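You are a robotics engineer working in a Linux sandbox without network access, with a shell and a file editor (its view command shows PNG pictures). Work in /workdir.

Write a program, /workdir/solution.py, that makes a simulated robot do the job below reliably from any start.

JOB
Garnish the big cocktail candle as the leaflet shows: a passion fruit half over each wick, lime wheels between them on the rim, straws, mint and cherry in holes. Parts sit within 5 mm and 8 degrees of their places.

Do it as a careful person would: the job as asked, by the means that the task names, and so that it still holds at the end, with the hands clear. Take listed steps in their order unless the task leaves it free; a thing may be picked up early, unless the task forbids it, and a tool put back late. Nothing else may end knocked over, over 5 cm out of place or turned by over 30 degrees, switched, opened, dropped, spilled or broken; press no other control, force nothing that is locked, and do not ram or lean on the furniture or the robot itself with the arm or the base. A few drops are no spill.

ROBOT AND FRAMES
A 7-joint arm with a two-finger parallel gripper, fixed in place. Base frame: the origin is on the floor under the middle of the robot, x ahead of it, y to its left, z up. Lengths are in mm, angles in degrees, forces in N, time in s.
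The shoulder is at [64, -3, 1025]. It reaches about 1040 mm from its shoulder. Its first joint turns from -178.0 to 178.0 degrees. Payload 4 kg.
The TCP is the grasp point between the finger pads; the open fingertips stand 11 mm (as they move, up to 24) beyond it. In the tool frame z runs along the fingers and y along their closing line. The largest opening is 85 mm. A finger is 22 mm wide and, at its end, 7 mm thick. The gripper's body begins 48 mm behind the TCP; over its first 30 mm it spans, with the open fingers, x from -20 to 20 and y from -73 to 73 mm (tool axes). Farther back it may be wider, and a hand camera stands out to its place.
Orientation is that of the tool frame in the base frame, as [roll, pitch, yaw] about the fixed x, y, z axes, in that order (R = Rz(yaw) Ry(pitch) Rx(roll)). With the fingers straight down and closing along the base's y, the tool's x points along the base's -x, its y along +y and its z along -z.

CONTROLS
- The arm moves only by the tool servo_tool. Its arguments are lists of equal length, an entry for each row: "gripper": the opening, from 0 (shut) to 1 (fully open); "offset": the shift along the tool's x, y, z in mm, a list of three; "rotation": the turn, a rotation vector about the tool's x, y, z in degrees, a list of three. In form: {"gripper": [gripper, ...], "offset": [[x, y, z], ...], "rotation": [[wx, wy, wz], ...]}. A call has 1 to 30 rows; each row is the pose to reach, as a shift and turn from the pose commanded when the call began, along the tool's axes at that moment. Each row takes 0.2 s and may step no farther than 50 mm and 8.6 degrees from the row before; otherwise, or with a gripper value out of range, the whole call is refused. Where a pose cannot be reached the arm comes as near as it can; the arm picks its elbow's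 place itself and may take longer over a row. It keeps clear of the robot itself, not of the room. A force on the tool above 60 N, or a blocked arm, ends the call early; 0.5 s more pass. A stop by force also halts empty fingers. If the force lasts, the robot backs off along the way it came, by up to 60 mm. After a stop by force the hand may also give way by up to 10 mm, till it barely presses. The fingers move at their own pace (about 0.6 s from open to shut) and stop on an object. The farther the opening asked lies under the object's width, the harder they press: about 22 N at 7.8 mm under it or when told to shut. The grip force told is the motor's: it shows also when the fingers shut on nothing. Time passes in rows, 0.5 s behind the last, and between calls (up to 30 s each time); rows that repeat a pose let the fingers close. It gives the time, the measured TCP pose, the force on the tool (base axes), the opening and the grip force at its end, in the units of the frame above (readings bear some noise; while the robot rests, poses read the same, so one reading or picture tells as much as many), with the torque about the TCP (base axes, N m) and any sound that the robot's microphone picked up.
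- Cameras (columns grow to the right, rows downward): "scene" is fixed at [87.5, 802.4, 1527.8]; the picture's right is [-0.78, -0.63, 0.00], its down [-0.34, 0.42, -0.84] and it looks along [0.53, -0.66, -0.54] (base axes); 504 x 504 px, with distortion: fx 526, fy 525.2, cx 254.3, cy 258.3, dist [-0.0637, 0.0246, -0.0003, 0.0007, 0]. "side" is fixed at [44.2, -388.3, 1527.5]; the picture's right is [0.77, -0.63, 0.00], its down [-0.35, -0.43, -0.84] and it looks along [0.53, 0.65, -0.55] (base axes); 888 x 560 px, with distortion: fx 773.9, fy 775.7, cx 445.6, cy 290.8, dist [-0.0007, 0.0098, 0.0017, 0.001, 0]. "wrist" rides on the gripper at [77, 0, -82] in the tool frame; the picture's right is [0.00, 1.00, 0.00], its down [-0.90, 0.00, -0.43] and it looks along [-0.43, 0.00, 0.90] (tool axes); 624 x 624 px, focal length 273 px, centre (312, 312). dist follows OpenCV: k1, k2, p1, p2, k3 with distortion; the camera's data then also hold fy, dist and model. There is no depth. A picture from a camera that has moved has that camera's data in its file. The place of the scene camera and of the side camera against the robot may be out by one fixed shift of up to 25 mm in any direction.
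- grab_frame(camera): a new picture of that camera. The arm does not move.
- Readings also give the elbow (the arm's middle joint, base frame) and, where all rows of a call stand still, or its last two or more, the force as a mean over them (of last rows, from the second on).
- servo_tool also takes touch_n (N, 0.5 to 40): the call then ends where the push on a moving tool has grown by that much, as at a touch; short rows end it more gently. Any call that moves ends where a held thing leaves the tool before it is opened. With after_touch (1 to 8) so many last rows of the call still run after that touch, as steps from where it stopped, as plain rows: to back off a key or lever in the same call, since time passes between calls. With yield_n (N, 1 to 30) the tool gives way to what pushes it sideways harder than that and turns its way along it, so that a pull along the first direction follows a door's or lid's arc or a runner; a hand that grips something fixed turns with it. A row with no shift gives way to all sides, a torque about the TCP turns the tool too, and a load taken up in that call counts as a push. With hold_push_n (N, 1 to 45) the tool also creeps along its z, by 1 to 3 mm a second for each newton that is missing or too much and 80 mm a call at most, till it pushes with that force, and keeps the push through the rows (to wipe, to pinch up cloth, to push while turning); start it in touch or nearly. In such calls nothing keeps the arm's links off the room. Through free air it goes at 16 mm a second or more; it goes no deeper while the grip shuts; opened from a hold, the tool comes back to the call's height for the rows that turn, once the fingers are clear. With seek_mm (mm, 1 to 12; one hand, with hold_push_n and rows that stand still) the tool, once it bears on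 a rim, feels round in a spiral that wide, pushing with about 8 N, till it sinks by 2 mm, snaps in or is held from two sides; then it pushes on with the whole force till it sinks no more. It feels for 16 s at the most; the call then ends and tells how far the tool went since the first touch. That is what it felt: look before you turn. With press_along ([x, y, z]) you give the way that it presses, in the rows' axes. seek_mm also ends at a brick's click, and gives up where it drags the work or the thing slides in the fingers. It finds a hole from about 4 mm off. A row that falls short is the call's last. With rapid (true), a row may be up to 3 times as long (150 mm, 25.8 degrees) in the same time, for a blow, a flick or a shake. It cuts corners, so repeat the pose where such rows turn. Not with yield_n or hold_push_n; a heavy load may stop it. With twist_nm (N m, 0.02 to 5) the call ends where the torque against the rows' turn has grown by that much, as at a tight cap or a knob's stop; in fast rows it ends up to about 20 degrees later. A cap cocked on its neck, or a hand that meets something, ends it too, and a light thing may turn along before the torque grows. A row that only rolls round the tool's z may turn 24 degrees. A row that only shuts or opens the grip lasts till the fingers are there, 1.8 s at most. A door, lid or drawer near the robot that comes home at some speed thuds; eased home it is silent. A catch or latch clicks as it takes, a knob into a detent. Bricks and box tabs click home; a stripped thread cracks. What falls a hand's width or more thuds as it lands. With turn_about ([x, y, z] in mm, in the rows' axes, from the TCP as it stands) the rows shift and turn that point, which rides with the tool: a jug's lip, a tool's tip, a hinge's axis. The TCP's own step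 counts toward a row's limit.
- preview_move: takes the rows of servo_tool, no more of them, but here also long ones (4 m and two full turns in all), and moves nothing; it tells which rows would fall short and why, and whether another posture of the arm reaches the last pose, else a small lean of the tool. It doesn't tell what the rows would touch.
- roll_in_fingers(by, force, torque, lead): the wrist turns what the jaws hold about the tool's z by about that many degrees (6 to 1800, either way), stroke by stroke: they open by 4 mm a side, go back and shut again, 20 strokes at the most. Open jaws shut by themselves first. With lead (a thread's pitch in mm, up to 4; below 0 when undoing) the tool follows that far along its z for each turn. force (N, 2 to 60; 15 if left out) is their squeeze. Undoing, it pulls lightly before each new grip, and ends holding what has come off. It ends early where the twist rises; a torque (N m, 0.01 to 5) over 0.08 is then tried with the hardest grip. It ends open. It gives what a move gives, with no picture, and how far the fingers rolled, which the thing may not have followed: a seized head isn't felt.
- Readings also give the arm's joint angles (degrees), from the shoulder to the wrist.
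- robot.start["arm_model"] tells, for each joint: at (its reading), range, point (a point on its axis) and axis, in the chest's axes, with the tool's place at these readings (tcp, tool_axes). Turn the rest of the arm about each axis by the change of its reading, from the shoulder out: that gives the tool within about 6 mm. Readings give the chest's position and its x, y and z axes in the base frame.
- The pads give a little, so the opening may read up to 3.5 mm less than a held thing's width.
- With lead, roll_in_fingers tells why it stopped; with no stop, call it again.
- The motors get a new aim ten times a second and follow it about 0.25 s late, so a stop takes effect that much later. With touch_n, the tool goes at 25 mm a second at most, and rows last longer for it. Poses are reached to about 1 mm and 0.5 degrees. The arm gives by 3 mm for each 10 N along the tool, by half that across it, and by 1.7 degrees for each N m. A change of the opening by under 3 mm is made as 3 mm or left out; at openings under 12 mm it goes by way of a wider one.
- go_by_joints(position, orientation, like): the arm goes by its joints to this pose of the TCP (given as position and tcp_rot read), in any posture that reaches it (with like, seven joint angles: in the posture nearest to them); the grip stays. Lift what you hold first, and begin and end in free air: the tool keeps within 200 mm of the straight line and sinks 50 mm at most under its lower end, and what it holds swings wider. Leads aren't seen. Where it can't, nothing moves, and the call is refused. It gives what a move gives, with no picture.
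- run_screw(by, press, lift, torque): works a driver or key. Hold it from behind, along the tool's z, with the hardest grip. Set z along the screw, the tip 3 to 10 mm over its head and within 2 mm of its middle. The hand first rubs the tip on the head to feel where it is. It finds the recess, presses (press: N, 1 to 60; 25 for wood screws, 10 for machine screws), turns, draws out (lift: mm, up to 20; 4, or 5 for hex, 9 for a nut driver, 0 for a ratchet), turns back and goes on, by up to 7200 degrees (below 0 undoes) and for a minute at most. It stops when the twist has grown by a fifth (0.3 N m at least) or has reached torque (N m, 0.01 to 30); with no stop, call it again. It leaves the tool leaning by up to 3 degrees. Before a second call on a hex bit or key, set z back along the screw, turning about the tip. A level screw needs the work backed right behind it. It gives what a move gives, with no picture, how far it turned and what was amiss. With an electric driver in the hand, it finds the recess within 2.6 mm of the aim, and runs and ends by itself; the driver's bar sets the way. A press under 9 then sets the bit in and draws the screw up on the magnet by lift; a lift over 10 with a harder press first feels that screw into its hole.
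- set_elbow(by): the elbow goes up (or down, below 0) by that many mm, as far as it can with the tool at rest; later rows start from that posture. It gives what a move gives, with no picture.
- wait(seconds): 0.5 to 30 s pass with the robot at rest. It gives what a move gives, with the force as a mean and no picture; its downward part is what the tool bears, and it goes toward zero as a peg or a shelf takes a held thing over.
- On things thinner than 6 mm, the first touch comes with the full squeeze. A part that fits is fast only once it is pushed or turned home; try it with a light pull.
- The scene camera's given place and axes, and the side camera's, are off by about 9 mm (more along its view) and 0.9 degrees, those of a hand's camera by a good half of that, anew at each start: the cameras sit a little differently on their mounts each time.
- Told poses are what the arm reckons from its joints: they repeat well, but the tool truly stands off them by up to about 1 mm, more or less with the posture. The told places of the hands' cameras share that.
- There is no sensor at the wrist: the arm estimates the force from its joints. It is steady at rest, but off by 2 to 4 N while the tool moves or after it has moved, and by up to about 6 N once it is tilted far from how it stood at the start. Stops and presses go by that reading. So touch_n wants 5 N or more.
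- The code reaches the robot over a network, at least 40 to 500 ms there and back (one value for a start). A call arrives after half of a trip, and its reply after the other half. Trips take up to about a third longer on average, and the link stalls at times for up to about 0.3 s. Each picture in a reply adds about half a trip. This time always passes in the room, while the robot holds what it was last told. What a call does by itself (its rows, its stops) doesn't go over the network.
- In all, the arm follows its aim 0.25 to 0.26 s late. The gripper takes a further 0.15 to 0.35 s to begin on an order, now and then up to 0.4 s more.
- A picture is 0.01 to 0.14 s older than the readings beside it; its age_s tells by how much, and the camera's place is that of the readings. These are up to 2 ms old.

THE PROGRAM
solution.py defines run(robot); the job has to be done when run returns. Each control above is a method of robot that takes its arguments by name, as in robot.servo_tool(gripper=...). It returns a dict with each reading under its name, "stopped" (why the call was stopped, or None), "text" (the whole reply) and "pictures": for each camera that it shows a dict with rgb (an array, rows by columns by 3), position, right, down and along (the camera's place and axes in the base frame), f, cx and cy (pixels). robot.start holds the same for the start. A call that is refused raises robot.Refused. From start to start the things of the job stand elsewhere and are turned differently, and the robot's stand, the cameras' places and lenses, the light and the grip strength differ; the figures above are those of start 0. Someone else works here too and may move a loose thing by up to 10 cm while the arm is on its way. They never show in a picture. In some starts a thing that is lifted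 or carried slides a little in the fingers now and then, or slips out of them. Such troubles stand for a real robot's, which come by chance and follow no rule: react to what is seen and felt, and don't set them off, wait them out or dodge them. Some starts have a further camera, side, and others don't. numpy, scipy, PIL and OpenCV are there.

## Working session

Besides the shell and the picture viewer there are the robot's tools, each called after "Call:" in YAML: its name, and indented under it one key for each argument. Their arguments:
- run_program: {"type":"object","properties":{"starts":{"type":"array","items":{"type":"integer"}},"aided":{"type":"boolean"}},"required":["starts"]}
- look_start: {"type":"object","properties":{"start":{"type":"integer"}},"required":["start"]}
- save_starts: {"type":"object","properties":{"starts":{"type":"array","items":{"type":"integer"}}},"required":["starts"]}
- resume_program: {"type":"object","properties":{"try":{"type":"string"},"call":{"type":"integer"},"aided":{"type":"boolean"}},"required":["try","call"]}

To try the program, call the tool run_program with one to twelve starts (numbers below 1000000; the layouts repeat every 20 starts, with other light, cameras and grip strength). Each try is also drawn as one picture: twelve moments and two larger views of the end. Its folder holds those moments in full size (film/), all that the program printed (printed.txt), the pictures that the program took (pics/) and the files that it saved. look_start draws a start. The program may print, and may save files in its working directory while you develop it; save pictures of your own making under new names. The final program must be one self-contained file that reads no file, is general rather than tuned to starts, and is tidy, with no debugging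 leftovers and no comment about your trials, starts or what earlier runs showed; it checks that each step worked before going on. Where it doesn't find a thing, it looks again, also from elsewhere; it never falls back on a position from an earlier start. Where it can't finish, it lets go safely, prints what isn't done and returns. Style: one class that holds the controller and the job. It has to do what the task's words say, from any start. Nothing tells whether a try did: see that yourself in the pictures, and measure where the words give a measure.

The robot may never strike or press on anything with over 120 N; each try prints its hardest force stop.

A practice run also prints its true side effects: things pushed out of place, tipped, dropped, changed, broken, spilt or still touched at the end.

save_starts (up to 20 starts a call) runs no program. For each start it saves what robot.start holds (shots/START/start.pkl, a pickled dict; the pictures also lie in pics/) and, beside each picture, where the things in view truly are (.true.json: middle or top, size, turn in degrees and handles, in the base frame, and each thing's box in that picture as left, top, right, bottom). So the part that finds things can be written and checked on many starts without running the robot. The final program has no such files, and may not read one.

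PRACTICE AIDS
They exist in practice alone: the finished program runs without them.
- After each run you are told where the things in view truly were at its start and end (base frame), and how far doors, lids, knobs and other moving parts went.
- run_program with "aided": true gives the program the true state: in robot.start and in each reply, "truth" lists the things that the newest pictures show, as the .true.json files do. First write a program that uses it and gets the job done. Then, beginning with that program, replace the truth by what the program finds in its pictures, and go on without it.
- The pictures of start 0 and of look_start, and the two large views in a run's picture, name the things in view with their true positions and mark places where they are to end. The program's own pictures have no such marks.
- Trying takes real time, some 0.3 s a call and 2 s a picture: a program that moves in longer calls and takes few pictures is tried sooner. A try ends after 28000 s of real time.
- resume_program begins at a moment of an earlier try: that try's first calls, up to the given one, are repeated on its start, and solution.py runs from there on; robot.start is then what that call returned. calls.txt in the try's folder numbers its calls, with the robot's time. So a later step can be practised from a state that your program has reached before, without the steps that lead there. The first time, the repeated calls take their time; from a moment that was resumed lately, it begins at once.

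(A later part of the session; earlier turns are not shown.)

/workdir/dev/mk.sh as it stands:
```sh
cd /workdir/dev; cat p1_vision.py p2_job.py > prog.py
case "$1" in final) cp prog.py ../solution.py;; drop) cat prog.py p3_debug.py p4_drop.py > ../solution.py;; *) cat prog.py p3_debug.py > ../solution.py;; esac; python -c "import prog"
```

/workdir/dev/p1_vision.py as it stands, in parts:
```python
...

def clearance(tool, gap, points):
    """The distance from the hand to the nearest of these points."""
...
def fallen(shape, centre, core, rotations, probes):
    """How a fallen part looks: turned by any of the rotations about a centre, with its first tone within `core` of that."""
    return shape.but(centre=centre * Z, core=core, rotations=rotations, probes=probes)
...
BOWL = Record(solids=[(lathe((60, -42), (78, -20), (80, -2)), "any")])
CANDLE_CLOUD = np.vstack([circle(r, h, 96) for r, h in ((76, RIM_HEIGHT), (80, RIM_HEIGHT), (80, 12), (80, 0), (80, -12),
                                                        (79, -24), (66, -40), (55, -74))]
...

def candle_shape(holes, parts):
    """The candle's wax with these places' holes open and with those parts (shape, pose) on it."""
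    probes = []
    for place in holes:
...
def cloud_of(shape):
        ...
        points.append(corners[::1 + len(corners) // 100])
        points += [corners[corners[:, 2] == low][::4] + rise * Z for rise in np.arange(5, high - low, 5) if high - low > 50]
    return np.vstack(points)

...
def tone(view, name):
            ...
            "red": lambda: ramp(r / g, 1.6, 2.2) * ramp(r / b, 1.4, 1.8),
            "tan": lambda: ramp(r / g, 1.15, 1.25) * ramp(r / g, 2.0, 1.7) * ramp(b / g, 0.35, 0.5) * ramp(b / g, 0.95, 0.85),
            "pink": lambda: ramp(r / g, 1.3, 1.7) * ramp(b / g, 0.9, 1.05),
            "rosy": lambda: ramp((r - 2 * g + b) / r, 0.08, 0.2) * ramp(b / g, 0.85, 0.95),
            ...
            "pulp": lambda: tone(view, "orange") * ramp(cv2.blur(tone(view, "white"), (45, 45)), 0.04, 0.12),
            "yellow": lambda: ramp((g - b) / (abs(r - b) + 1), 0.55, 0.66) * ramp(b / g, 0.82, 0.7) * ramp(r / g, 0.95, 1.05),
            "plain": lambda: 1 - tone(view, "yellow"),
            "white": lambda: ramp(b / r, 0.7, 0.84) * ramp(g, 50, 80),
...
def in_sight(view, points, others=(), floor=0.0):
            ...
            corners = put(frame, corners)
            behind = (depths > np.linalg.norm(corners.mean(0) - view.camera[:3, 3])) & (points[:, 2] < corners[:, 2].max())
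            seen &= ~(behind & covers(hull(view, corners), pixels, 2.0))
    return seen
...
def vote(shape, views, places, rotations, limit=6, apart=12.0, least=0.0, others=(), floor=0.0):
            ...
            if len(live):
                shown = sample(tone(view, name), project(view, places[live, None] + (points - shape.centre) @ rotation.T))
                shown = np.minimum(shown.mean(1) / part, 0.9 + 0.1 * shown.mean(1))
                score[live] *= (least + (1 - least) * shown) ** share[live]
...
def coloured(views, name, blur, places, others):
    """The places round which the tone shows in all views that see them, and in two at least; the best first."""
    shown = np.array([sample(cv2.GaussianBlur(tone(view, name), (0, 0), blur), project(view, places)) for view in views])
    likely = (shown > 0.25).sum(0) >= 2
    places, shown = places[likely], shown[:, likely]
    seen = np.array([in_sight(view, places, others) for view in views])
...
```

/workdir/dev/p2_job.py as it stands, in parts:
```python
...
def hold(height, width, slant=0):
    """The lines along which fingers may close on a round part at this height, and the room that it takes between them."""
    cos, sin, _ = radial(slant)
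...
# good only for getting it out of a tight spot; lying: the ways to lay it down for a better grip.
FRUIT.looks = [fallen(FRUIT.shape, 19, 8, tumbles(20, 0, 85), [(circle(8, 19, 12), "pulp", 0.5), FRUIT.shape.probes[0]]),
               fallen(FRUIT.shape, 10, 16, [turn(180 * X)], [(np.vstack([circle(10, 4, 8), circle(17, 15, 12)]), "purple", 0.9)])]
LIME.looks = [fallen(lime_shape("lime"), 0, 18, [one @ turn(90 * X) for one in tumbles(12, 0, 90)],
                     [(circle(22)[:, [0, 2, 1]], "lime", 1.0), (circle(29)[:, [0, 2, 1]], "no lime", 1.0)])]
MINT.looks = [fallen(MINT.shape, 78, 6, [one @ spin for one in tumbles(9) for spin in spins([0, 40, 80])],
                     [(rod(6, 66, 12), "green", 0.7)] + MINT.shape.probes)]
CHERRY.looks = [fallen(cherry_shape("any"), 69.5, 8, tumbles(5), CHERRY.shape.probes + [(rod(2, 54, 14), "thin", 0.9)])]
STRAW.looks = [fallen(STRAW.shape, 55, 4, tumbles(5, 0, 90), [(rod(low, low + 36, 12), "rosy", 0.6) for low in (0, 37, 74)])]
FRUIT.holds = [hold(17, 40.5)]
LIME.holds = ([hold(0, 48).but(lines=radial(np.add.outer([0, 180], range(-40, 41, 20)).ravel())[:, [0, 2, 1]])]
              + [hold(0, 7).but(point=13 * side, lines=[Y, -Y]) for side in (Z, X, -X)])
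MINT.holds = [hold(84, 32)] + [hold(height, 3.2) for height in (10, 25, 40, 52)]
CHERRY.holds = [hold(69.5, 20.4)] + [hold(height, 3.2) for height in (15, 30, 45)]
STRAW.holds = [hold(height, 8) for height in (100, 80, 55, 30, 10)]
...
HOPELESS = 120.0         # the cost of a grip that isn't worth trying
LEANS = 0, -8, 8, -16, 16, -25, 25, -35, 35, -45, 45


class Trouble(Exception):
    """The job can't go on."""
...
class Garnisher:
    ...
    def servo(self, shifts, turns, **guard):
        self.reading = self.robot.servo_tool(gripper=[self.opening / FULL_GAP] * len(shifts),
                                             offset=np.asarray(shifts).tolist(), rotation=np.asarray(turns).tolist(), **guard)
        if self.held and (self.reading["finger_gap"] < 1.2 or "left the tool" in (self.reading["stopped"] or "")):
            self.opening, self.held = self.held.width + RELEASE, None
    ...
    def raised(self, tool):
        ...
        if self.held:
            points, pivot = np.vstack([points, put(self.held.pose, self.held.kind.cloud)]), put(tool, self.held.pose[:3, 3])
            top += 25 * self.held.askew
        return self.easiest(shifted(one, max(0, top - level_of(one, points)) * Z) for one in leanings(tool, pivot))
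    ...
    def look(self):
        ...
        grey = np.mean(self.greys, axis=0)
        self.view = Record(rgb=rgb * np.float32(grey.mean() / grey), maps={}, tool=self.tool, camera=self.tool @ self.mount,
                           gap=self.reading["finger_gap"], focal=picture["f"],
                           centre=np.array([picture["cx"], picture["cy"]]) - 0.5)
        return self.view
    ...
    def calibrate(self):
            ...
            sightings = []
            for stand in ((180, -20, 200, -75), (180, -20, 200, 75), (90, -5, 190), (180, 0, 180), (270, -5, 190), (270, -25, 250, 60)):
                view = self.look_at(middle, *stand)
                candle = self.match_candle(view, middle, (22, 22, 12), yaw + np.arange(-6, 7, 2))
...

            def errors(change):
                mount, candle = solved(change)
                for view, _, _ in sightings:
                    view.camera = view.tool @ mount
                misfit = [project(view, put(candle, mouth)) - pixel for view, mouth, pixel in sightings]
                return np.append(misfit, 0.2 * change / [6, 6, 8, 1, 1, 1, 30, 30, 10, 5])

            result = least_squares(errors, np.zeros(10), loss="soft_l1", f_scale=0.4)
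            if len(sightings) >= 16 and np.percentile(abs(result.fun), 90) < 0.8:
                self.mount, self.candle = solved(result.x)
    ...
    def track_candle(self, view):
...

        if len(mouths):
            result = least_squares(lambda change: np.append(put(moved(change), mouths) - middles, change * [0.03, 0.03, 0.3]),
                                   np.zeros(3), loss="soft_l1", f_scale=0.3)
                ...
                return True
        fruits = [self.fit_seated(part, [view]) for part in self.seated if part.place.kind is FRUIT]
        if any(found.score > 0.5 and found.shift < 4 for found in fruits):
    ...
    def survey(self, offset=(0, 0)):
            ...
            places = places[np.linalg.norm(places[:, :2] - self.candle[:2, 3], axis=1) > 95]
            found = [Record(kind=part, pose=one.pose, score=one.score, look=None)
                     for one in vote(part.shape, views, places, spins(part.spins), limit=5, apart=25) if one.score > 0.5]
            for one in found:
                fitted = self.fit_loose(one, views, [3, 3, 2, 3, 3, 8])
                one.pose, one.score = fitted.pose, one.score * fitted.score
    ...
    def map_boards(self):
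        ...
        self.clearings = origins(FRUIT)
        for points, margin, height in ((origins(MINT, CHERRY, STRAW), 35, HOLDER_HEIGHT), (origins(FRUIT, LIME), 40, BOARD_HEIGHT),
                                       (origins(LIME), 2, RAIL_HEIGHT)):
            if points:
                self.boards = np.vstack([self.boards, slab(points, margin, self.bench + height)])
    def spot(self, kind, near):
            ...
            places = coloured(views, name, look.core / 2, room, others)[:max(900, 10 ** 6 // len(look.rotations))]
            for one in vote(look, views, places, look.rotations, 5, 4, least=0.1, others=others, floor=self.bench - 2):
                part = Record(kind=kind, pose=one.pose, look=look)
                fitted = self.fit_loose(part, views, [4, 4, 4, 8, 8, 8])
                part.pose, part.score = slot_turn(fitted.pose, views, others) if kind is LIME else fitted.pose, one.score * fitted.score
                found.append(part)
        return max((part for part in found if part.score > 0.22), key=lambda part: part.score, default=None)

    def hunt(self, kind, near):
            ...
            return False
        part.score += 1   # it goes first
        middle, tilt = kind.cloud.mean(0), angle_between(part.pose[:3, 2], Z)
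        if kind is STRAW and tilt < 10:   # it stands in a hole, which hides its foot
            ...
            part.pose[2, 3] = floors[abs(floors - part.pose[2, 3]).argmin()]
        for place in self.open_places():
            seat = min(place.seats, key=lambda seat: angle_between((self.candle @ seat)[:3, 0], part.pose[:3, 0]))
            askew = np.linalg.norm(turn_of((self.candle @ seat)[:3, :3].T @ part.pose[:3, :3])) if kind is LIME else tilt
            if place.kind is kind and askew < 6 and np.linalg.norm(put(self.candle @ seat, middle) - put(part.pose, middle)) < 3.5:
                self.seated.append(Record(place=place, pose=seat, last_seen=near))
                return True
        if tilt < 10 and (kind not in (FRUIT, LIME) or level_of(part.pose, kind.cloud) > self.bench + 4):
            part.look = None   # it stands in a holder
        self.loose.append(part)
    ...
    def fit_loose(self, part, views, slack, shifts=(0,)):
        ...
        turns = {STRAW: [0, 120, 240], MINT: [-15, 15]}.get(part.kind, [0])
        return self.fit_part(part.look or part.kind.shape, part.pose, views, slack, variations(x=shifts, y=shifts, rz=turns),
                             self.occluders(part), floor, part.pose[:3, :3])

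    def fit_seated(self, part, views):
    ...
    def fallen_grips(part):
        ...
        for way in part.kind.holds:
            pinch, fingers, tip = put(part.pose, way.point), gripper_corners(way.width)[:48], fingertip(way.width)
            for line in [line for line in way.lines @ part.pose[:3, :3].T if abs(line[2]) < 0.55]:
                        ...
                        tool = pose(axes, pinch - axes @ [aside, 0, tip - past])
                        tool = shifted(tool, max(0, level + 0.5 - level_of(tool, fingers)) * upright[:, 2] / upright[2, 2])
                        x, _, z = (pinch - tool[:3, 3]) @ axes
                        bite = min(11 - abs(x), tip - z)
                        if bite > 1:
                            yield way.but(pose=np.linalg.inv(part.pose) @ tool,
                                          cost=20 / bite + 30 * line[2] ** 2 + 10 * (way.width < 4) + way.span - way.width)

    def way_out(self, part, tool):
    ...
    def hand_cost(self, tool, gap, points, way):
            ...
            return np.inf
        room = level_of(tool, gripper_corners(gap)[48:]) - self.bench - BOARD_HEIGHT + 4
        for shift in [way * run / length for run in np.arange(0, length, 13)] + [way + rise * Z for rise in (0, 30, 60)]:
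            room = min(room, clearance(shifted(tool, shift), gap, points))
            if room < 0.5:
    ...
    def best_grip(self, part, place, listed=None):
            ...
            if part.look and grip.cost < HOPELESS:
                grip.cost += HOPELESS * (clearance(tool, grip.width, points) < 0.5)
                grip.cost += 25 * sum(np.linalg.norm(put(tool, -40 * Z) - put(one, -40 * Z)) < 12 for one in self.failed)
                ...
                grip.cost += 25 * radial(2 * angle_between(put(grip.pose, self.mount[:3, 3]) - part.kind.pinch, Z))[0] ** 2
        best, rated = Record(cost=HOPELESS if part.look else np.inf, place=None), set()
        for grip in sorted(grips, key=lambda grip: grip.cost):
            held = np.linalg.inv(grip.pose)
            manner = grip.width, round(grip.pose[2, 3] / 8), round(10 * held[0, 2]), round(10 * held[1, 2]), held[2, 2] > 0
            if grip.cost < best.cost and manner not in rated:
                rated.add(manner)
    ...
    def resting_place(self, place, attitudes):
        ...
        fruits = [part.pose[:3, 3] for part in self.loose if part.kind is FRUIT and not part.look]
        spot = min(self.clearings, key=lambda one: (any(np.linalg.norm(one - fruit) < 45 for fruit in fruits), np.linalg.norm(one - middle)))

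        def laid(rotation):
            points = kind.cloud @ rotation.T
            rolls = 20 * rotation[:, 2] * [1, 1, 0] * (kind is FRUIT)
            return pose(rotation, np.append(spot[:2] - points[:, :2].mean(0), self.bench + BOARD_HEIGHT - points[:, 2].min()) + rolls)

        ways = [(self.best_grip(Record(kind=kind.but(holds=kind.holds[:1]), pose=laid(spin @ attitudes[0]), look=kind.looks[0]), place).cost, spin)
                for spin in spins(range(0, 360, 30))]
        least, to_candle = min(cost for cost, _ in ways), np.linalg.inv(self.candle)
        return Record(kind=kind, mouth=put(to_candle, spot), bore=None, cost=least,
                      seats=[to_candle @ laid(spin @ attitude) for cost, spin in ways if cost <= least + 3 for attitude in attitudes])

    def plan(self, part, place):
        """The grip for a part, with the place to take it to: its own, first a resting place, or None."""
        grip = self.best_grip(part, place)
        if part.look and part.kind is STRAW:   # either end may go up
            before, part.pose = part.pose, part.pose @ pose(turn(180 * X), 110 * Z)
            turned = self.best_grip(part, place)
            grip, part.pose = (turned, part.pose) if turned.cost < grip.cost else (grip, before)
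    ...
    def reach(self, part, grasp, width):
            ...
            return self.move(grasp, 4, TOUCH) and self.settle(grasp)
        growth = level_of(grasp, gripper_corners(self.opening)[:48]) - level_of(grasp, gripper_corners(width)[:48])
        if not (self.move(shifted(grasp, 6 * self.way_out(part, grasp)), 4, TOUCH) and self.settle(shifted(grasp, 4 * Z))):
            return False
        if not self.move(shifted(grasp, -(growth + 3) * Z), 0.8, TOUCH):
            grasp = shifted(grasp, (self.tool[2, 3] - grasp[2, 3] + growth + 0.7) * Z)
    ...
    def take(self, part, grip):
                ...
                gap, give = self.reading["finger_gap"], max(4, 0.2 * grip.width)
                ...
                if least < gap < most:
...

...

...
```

```bash
cd /workdir/dev; cat > /tmp/e1.py <<'EOF'
import sys; sys.path.insert(0,'/workdir/dev')
from ed import *
sub(V_, '''    """How a fallen part looks: turned by any of the rotations about a centre, with its first tone within `core` of that."""''',
        '''    """How a fallen part looks: turned in any of these ways about a centre, its first tone within `core` of that."""''')
between(V_, 'CANDLE_CLOUD = ', '\n\ndef candle_shape', '''BOWL_PROFILE = (76, RIM_HEIGHT), (80, RIM_HEIGHT), (80, 12), (80, 0), (80, -12), (79, -24), (66, -40), (55, -74)
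CANDLE_CLOUD = np.vstack([circle(radius, height, 96) for radius, height in BOWL_PROFILE]
                         + [WICK_RADIUS * radial(angle) + rod(4, WICK_HEIGHT, 6) for angle in (60, 180, 300)]
                         + [circle(radius, 0, radius) for radius in range(5, 80, 10)])
''')
sub(V_, '''        points += [corners[corners[:, 2] == low][::4] + rise * Z for rise in np.arange(5, high - low, 5) if high - low > 50]
''', '''        if high - low > 50:
            points += [corners[corners[:, 2] == low][::4] + rise * Z for rise in np.arange(5, high - low, 5)]
''')
sub(V_, '''            "tan": lambda: ramp(r / g, 1.15, 1.25) * ramp(r / g, 2.0, 1.7) * ramp(b / g, 0.35, 0.5) * ramp(b / g, 0.95, 0.85),
''', '''            "tan": lambda: (ramp(r / g, 1.15, 1.25) * ramp(r / g, 2.0, 1.7)
                            * ramp(b / g, 0.35, 0.5) * ramp(b / g, 0.95, 0.85)),
''')
sub(V_, '''            "yellow": lambda: ramp((g - b) / (abs(r - b) + 1), 0.55, 0.66) * ramp(b / g, 0.82, 0.7) * ramp(r / g, 0.95, 1.05),
''', '''            "yellow": lambda: (ramp((g - b) / (abs(r - b) + 1), 0.55, 0.66)
                               * ramp(b / g, 0.82, 0.7) * ramp(r / g, 0.95, 1.05)),
''')
sub(V_, '''            behind = (depths > np.linalg.norm(corners.mean(0) - view.camera[:3, 3])) & (points[:, 2] < corners[:, 2].max())
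''', '''            depth = np.linalg.norm(corners.mean(0) - view.camera[:3, 3])
            behind = (depths > depth) & (points[:, 2] < corners[:, 2].max())
''')
sub(V_, '''                shown = sample(tone(view, name), project(view, places[live, None] + (points - shape.centre) @ rotation.T))
                shown = np.minimum(''', '''                pixels = project(view, places[live, None] + (points - shape.centre) @ rotation.T)
                shown = sample(tone(view, name), pixels)
                shown = np.minimum(''')
sub(V_, '''    shown = np.array([sample(cv2.GaussianBlur(tone(view, name), (0, 0), blur), project(view, places)) for view in views])
''', '''    shown = np.array([sample(cv2.GaussianBlur(tone(view, name), (0, 0), blur), project(view, places))
                      for view in views])
''')

sub(J, '''    """The lines along which fingers may close on a round part at this height, and the room that it takes between them."""''',
       '''    """The lines along which fingers may close on a round part at this height, and the room that it takes."""''')
between(J, 'FRUIT.looks = ', 'FRUIT.holds = ', '''FRUIT.looks = [fallen(FRUIT.shape, 19, 8, tumbles(20, 0, 85),
                      [(circle(8, 19, 12), "pulp", 0.5), FRUIT.shape.probes[0]]),
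               fallen(FRUIT.shape, 10, 16, [turn(180 * X)],
                      [(np.vstack([circle(10, 4, 8), circle(17, 15, 12)]), "purple", 0.9)])]
LIME.looks = [fallen(lime_shape("lime"), 0, 18, [one @ turn(90 * X) for one in tumbles(12, 0, 90)],
                     [(circle(22)[:, [0, 2, 1]], "lime", 1.0), (circle(29)[:, [0, 2, 1]], "no lime", 1.0)])]
MINT.looks = [fallen(MINT.shape, 78, 6, [one @ spin for one in tumbles(9) for spin in spins([0, 40, 80])],
                     [(rod(6, 66, 12), "green", 0.7)] + MINT.shape.probes)]
CHERRY.looks = [fallen(cherry_shape("any"), 69.5, 8, tumbles(5),
                       CHERRY.shape.probes + [(rod(2, 54, 14), "thin", 0.9)])]
STRAW.looks = [fallen(STRAW.shape, 55, 4, tumbles(5, 0, 90),
                      [(rod(low, low + 36, 12), "rosy", 0.6) for low in (0, 37, 74)])]
''')
sub(J, '''        self.reading = self.robot.servo_tool(gripper=[self.opening / FULL_GAP] * len(shifts),
                                             offset=np.asarray(shifts).tolist(), rotation=np.asarray(turns).tolist(), **guard)
''', '''        self.reading = self.robot.servo_tool(gripper=[self.opening / FULL_GAP] * len(shifts),
                                             offset=shifts.tolist(), rotation=turns.tolist(), **guard)
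''')
sub(J, '''            points, pivot = np.vstack([points, put(self.held.pose, self.held.kind.cloud)]), put(tool, self.held.pose[:3, 3])
''', '''            points = np.vstack([points, put(self.held.pose, self.held.kind.cloud)])
            pivot = put(tool, self.held.pose[:3, 3])
''')
sub(J, '''        self.view = Record(rgb=rgb * np.float32(grey.mean() / grey), maps={}, tool=self.tool, camera=self.tool @ self.mount,
                           gap=self.reading["finger_gap"], focal=picture["f"],
''', '''        self.view = Record(rgb=rgb * np.float32(grey.mean() / grey), maps={}, tool=self.tool,
                           camera=self.tool @ self.mount, gap=self.reading["finger_gap"], focal=picture["f"],
''')
sub(J, '''            for stand in ((180, -20, 200, -75), (180, -20, 200, 75), (90, -5, 190), (180, 0, 180), (270, -5, 190), (270, -25, 250, 60)):
''', '''            for stand in CALIBRATION_STANDS:
''')
sub(J, '''LEANS = 0, -8, 8, -16, 16, -25, 25, -35, 35, -45, 45
''', '''LEANS = 0, -8, 8, -16, 16, -25, 25, -35, 35, -45, 45
CALIBRATION_STANDS = ((180, -20, 200, -75), (180, -20, 200, 75), (90, -5, 190),   # yaw, lean, distance, aside
                      (180, 0, 180), (270, -5, 190), (270, -25, 250, 60))
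''')
between(J, '''        if len(mouths):
''', '''        fruits = [self.fit_seated''', '''        def errors(change):
            return np.append(put(moved(change), mouths) - middles, change * [0.03, 0.03, 0.3])

        if len(mouths):
            candle = moved(least_squares(errors, np.zeros(3), loss="soft_l1", f_scale=0.3).x)
            if np.median(np.linalg.norm(put(candle, mouths) - middles, axis=1)) < 0.8:
                self.candle = candle
                return True
''')
between(J, '''            found = [Record(kind=part, pose=one.pose, score=one.score, look=None)''', '''            for one in found:
''', '''            matches = vote(part.shape, views, places, spins(part.spins), limit=5, apart=25)
            found = [one.but(kind=part, look=None) for one in matches if one.score > 0.5]
''')
sub(J, '''        for points, margin, height in ((origins(MINT, CHERRY, STRAW), 35, HOLDER_HEIGHT), (origins(FRUIT, LIME), 40, BOARD_HEIGHT),
                                       (origins(LIME), 2, RAIL_HEIGHT)):
''', '''        for points, margin, height in ((origins(MINT, CHERRY, STRAW), 35, HOLDER_HEIGHT),
                                       (origins(FRUIT, LIME), 40, BOARD_HEIGHT), (origins(LIME), 2, RAIL_HEIGHT)):
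''')
sub(J, '''            for one in vote(look, views, places, look.rotations, 5, 4, least=0.1, others=others, floor=self.bench - 2):
                part = Record(kind=kind, pose=one.pose, look=look)
                fitted = self.fit_loose(part, views, [4, 4, 4, 8, 8, 8])
                part.pose, part.score = slot_turn(fitted.pose, views, others) if kind is LIME else fitted.pose, one.score * fitted.score
                found.append(part)
''', '''            for one in vote(look, views, places, look.rotations, 5, 4, least=0.1, others=others, floor=self.bench - 2):
                part = one.but(kind=kind, look=look)
                fitted = self.fit_loose(part, views, [4, 4, 4, 8, 8, 8])
                part.pose = slot_turn(fitted.pose, views, others) if kind is LIME else fitted.pose
                part.score *= fitted.score
                found.append(part)
''')
between(J, '''        for place in self.open_places():
            seat = min(place.seats''', '''        if tilt < 10 and (kind not in''', '''        for place in self.open_places():
            seat = min(place.seats, key=lambda seat: angle_between((self.candle @ seat)[:3, 0], part.pose[:3, 0]))
            change = np.linalg.inv(self.candle @ seat) @ part.pose
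            askew = np.linalg.norm(turn_of(change[:3, :3])) if kind is LIME else tilt
            if place.kind is kind and askew < 6 and np.linalg.norm(put(change, middle) - middle) < 3.5:
                self.seated.append(Record(place=place, pose=seat, last_seen=near))
                return True
''')
sub(J, '''        return self.fit_part(part.look or part.kind.shape, part.pose, views, slack, variations(x=shifts, y=shifts, rz=turns),
                             self.occluders(part), floor, part.pose[:3, :3])
''', '''        return self.fit_part(part.look or part.kind.shape, part.pose, views, slack,
                             variations(x=shifts, y=shifts, rz=turns), self.occluders(part), floor, part.pose[:3, :3])
''')
sub(J, '''                        tool = shifted(tool, max(0, level + 0.5 - level_of(tool, fingers)) * upright[:, 2] / upright[2, 2])
''', '''                        sunk = max(0, level + 0.5 - level_of(tool, fingers))
                        tool = shifted(tool, sunk * upright[:, 2] / upright[2, 2])
''')
sub(J, '''                            yield way.but(pose=np.linalg.inv(part.pose) @ tool,
                                          cost=20 / bite + 30 * line[2] ** 2 + 10 * (way.width < 4) + way.span - way.width)
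''', '''                            cost = 20 / bite + 30 * line[2] ** 2 + 10 * (way.width < 4) + way.span - way.width
                            yield way.but(pose=np.linalg.inv(part.pose) @ tool, cost=cost)
''')
sub(J, '''        for shift in [way * run / length for run in np.arange(0, length, 13)] + [way + rise * Z for rise in (0, 30, 60)]:
''', '''        path = [way * run / length for run in np.arange(0, length, 13)] + [way + rise * Z for rise in (0, 30, 60)]
        for shift in path:
''')
between(J, '''                grip.cost += HOPELESS * (clearance''', '''        best, rated = ''', '''                like_failed = [np.linalg.norm(put(tool, -40 * Z) - put(one, -40 * Z)) < 12 for one in self.failed]
                grip.cost += HOPELESS * (clearance(tool, grip.width, points) < 0.5) + 25 * sum(like_failed)
            if part.look and place.bore and part.kind.name != STRAW.name:   # a thin stem is best measured aslant
                slant = angle_between(put(grip.pose, self.mount[:3, 3]) - part.kind.pinch, Z)
                grip.cost += 25 * radial(2 * slant)[0] ** 2
''')
sub(J, '''            manner = grip.width, round(grip.pose[2, 3] / 8), round(10 * held[0, 2]), round(10 * held[1, 2]), held[2, 2] > 0
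''', '''            manner = grip.width, round(grip.pose[2, 3] / 8), *np.round(10 * held[:2, 2]), held[2, 2] > 0
''')
between(J, '''        spot = min(self.clearings''', '''    def plan(self''', '''        spot = min(self.clearings, key=lambda one: (any(np.linalg.norm(one - fruit) < 45 for fruit in fruits),
                                                    np.linalg.norm(one - middle)))

        def laid(rotation):
            points = kind.cloud @ rotation.T
            origin = np.append(spot[:2] - points[:, :2].mean(0), self.bench + BOARD_HEIGHT - points[:, 2].min())
            roll = 20 * rotation[:, 2] * [1, 1, 0] * (kind is FRUIT)   # a tilted fruit half rolls back upright
            return pose(rotation, origin + roll)

        def regrip_cost(spin):
            part = Record(kind=kind.but(holds=kind.holds[:1]), pose=laid(spin @ attitudes[0]), look=kind.looks[0])
            return self.best_grip(part, place).cost

        ways = [(regrip_cost(spin), spin) for spin in spins(range(0, 360, 30))]
        least, to_candle = min(cost for cost, _ in ways), np.linalg.inv(self.candle)
        seats = [to_candle @ laid(spin @ one) for cost, spin in ways if cost <= least + 3 for one in attitudes]
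        return Record(kind=kind, mouth=put(to_candle, spot), bore=None, cost=least, seats=seats)

''')
sub(J, '''        growth = level_of(grasp, gripper_corners(self.opening)[:48]) - level_of(grasp, gripper_corners(width)[:48])
        if not (self.move(shifted(grasp, 6 * self.way_out(part, grasp)), 4, TOUCH) and self.settle(shifted(grasp, 4 * Z))):
            return False
''', '''        growth = level_of(grasp, finger_corners(self.opening)) - level_of(grasp, finger_corners(width))
        near = shifted(grasp, 6 * self.way_out(part, grasp))
        if not (self.move(near, 4, TOUCH) and self.settle(shifted(grasp, 4 * Z))):
            return False
''')
sub(J, 'gripper_corners(way.width)[:48]', 'finger_corners(way.width)')
sub(J, 'gripper_corners(gap)[48:]', 'body_corners(gap)')
sub(V_, '''def clearance(tool''', '''def finger_corners(gap):
    return gripper_corners(gap)[:48]


def body_corners(gap):
    return gripper_corners(gap)[48:]


def clearance(tool''')
sub(J, '''                least, most = (0.6 * grip.width, grip.span + 2.5) if part.look else (grip.width - give, grip.width + give)
''', '''                least = 0.6 * grip.width if part.look else grip.width - give
                most = grip.span + 2.5 if part.look else grip.width + give
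''')
between(J, '''        searches = ([self.survey]''', '''        places = len(self.open_places())''', '''        steps = 0 * Y, -220 * Y, 220 * Y, 120 * X - 120 * Y
        searches = ([self.survey] + [partial(self.hunt, kind, self.candle[:3, 3] + step) for step in steps]
                    + [partial(self.survey, offset) for offset in ((60, 150), (60, -150), (-60, 0), (120, 0))])
''')
sub(J, '''        raise Trouble(f"no {kind.name} could be found")''', '''        raise Trouble(f"no {kind.name} was found where the hand can get at it")''')
between(J, '''        grip = self.plan(part, place)
        if not grip.place:''', '''    # ------------------------------------------------------------ placing''', '''        grip = self.plan(part, place)
        if grip.place and self.examine(part, grip) and self.take(part, grip):
            if grip.place is place:
                return True
            part.pose = self.held.home = self.candle @ grip.seat
            self.put_down()
        self.loose = [other for other in self.loose if other is not part]
        if not (grip.place and part.astray and self.hunt(kind, put(part.pose, kind.shape.centre))):
            self.search(kind)
        return False

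''')
sub(J, '''        part = max((part for part in self.loose if part.kind is kind), key=lambda part: part.score, default=None)
''', '''        waiting = [part for part in self.loose if part.kind is kind]
        part = max(waiting, key=lambda part: (part.astray, part.score), default=None)
''')
sub(J, '''        part.score += 1   # it goes first
''', '')
sub(J, 'one.but(kind=part, look=None)', 'one.but(kind=part, look=None, astray=False)')
sub(J, 'one.but(kind=kind, look=look)', 'one.but(kind=kind, look=look, astray=True)')
sub(J, '''        self.held.score = found.score
''', '')
sub(J, '''        part.found = found
''', '')
sub(J, '''                if not (self.move(shifted(goal, max(0, -miss[2] - 20) * Z), 10, 2 * TOUCH) and self.move(goal, 5, TOUCH)):
''', '''                over = shifted(goal, max(0, -miss[2] - 20) * Z)
                if not (self.move(over, 10, 2 * TOUCH) and self.move(goal, 5, TOUCH)):
''')
EOF
python /tmp/e1.py; awk 'length>120{print FILENAME":"FNR": "length": "$0}' p1_vision.py p2_job.py; grep -n "score" p2_job.py | head -50
```

```text
275:        return found[0].pose if found and found[0].score > 0.86 ** len(shape.probes) else None
283:                for yaw in (180, 130) if disc.score > 0.35 else ():
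339:        if any(found.score > 0.5 and found.shift < 4 for found in fruits):
365:            self.leaflet = leaflet.pose if leaflet.score > 0.5 else None
372:            found = [one.but(kind=part, look=None, astray=False) for one in matches if one.score > 0.5]
375:                one.pose, one.score = fitted.pose, one.score * fitted.score
377:            self.loose += sorted((one for one in found if one.score > 0.3), key=lambda one: -one.score)[:wanted]
405:                part.score *= fitted.score
407:        return max((part for part in found if part.score > 0.22), key=lambda part: part.score, default=None)
606:        return found.score > 0.5
636:            if found.score > 0.4 and still and self.reach(part, grasp, grip.width):
673:        part = max(waiting, key=lambda part: (part.astray, part.score), default=None)
696:        if found.score < 0.6:
700:            found = farther if farther.score > found.score + 0.15 else found
701:        if found.score > 0.45:
703:        return found.score > least
781:        return found.score > 0.45 and found.shift < 5 and found.tilt < 8
```

```bash
cd /workdir/dev; python - <<'EOF'
from ed import *
D='p3_debug.py'
sub(D,'view.k, self.held.score)','view.k, self.best_score)')
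sub(D,'''        old = self.held.pose; r = super().measure_held''','''        self.best_score = 0; old = self.held.pose; r = super().measure_held''')
sub(D,'''    def fit_loose(self''','''    best_score = 0
    def fit_part(self, *a, **k):
        r = super().fit_part(*a, **k); self.best_score = max(self.best_score, r.score); return r
    def fit_seated(self, part, views):
        part.found = super().fit_seated(part, views); return part.found
    def fit_loose(self''')
EOF
sh mk.sh; ls ../pics ../shots | head -40; ls ../runs/019_start50 | head; ls *.png
```

```text
../pics:

../shots:
0
1
10
11
12
13
14
15
16
17
18
19
2
3
4
5
6
7
8
9
calls.txt
film
film.png
log.txt
pics
printed.txt
solution.py
v001.pkl
v002.pkl
v003.pkl
a.png
b.png
```

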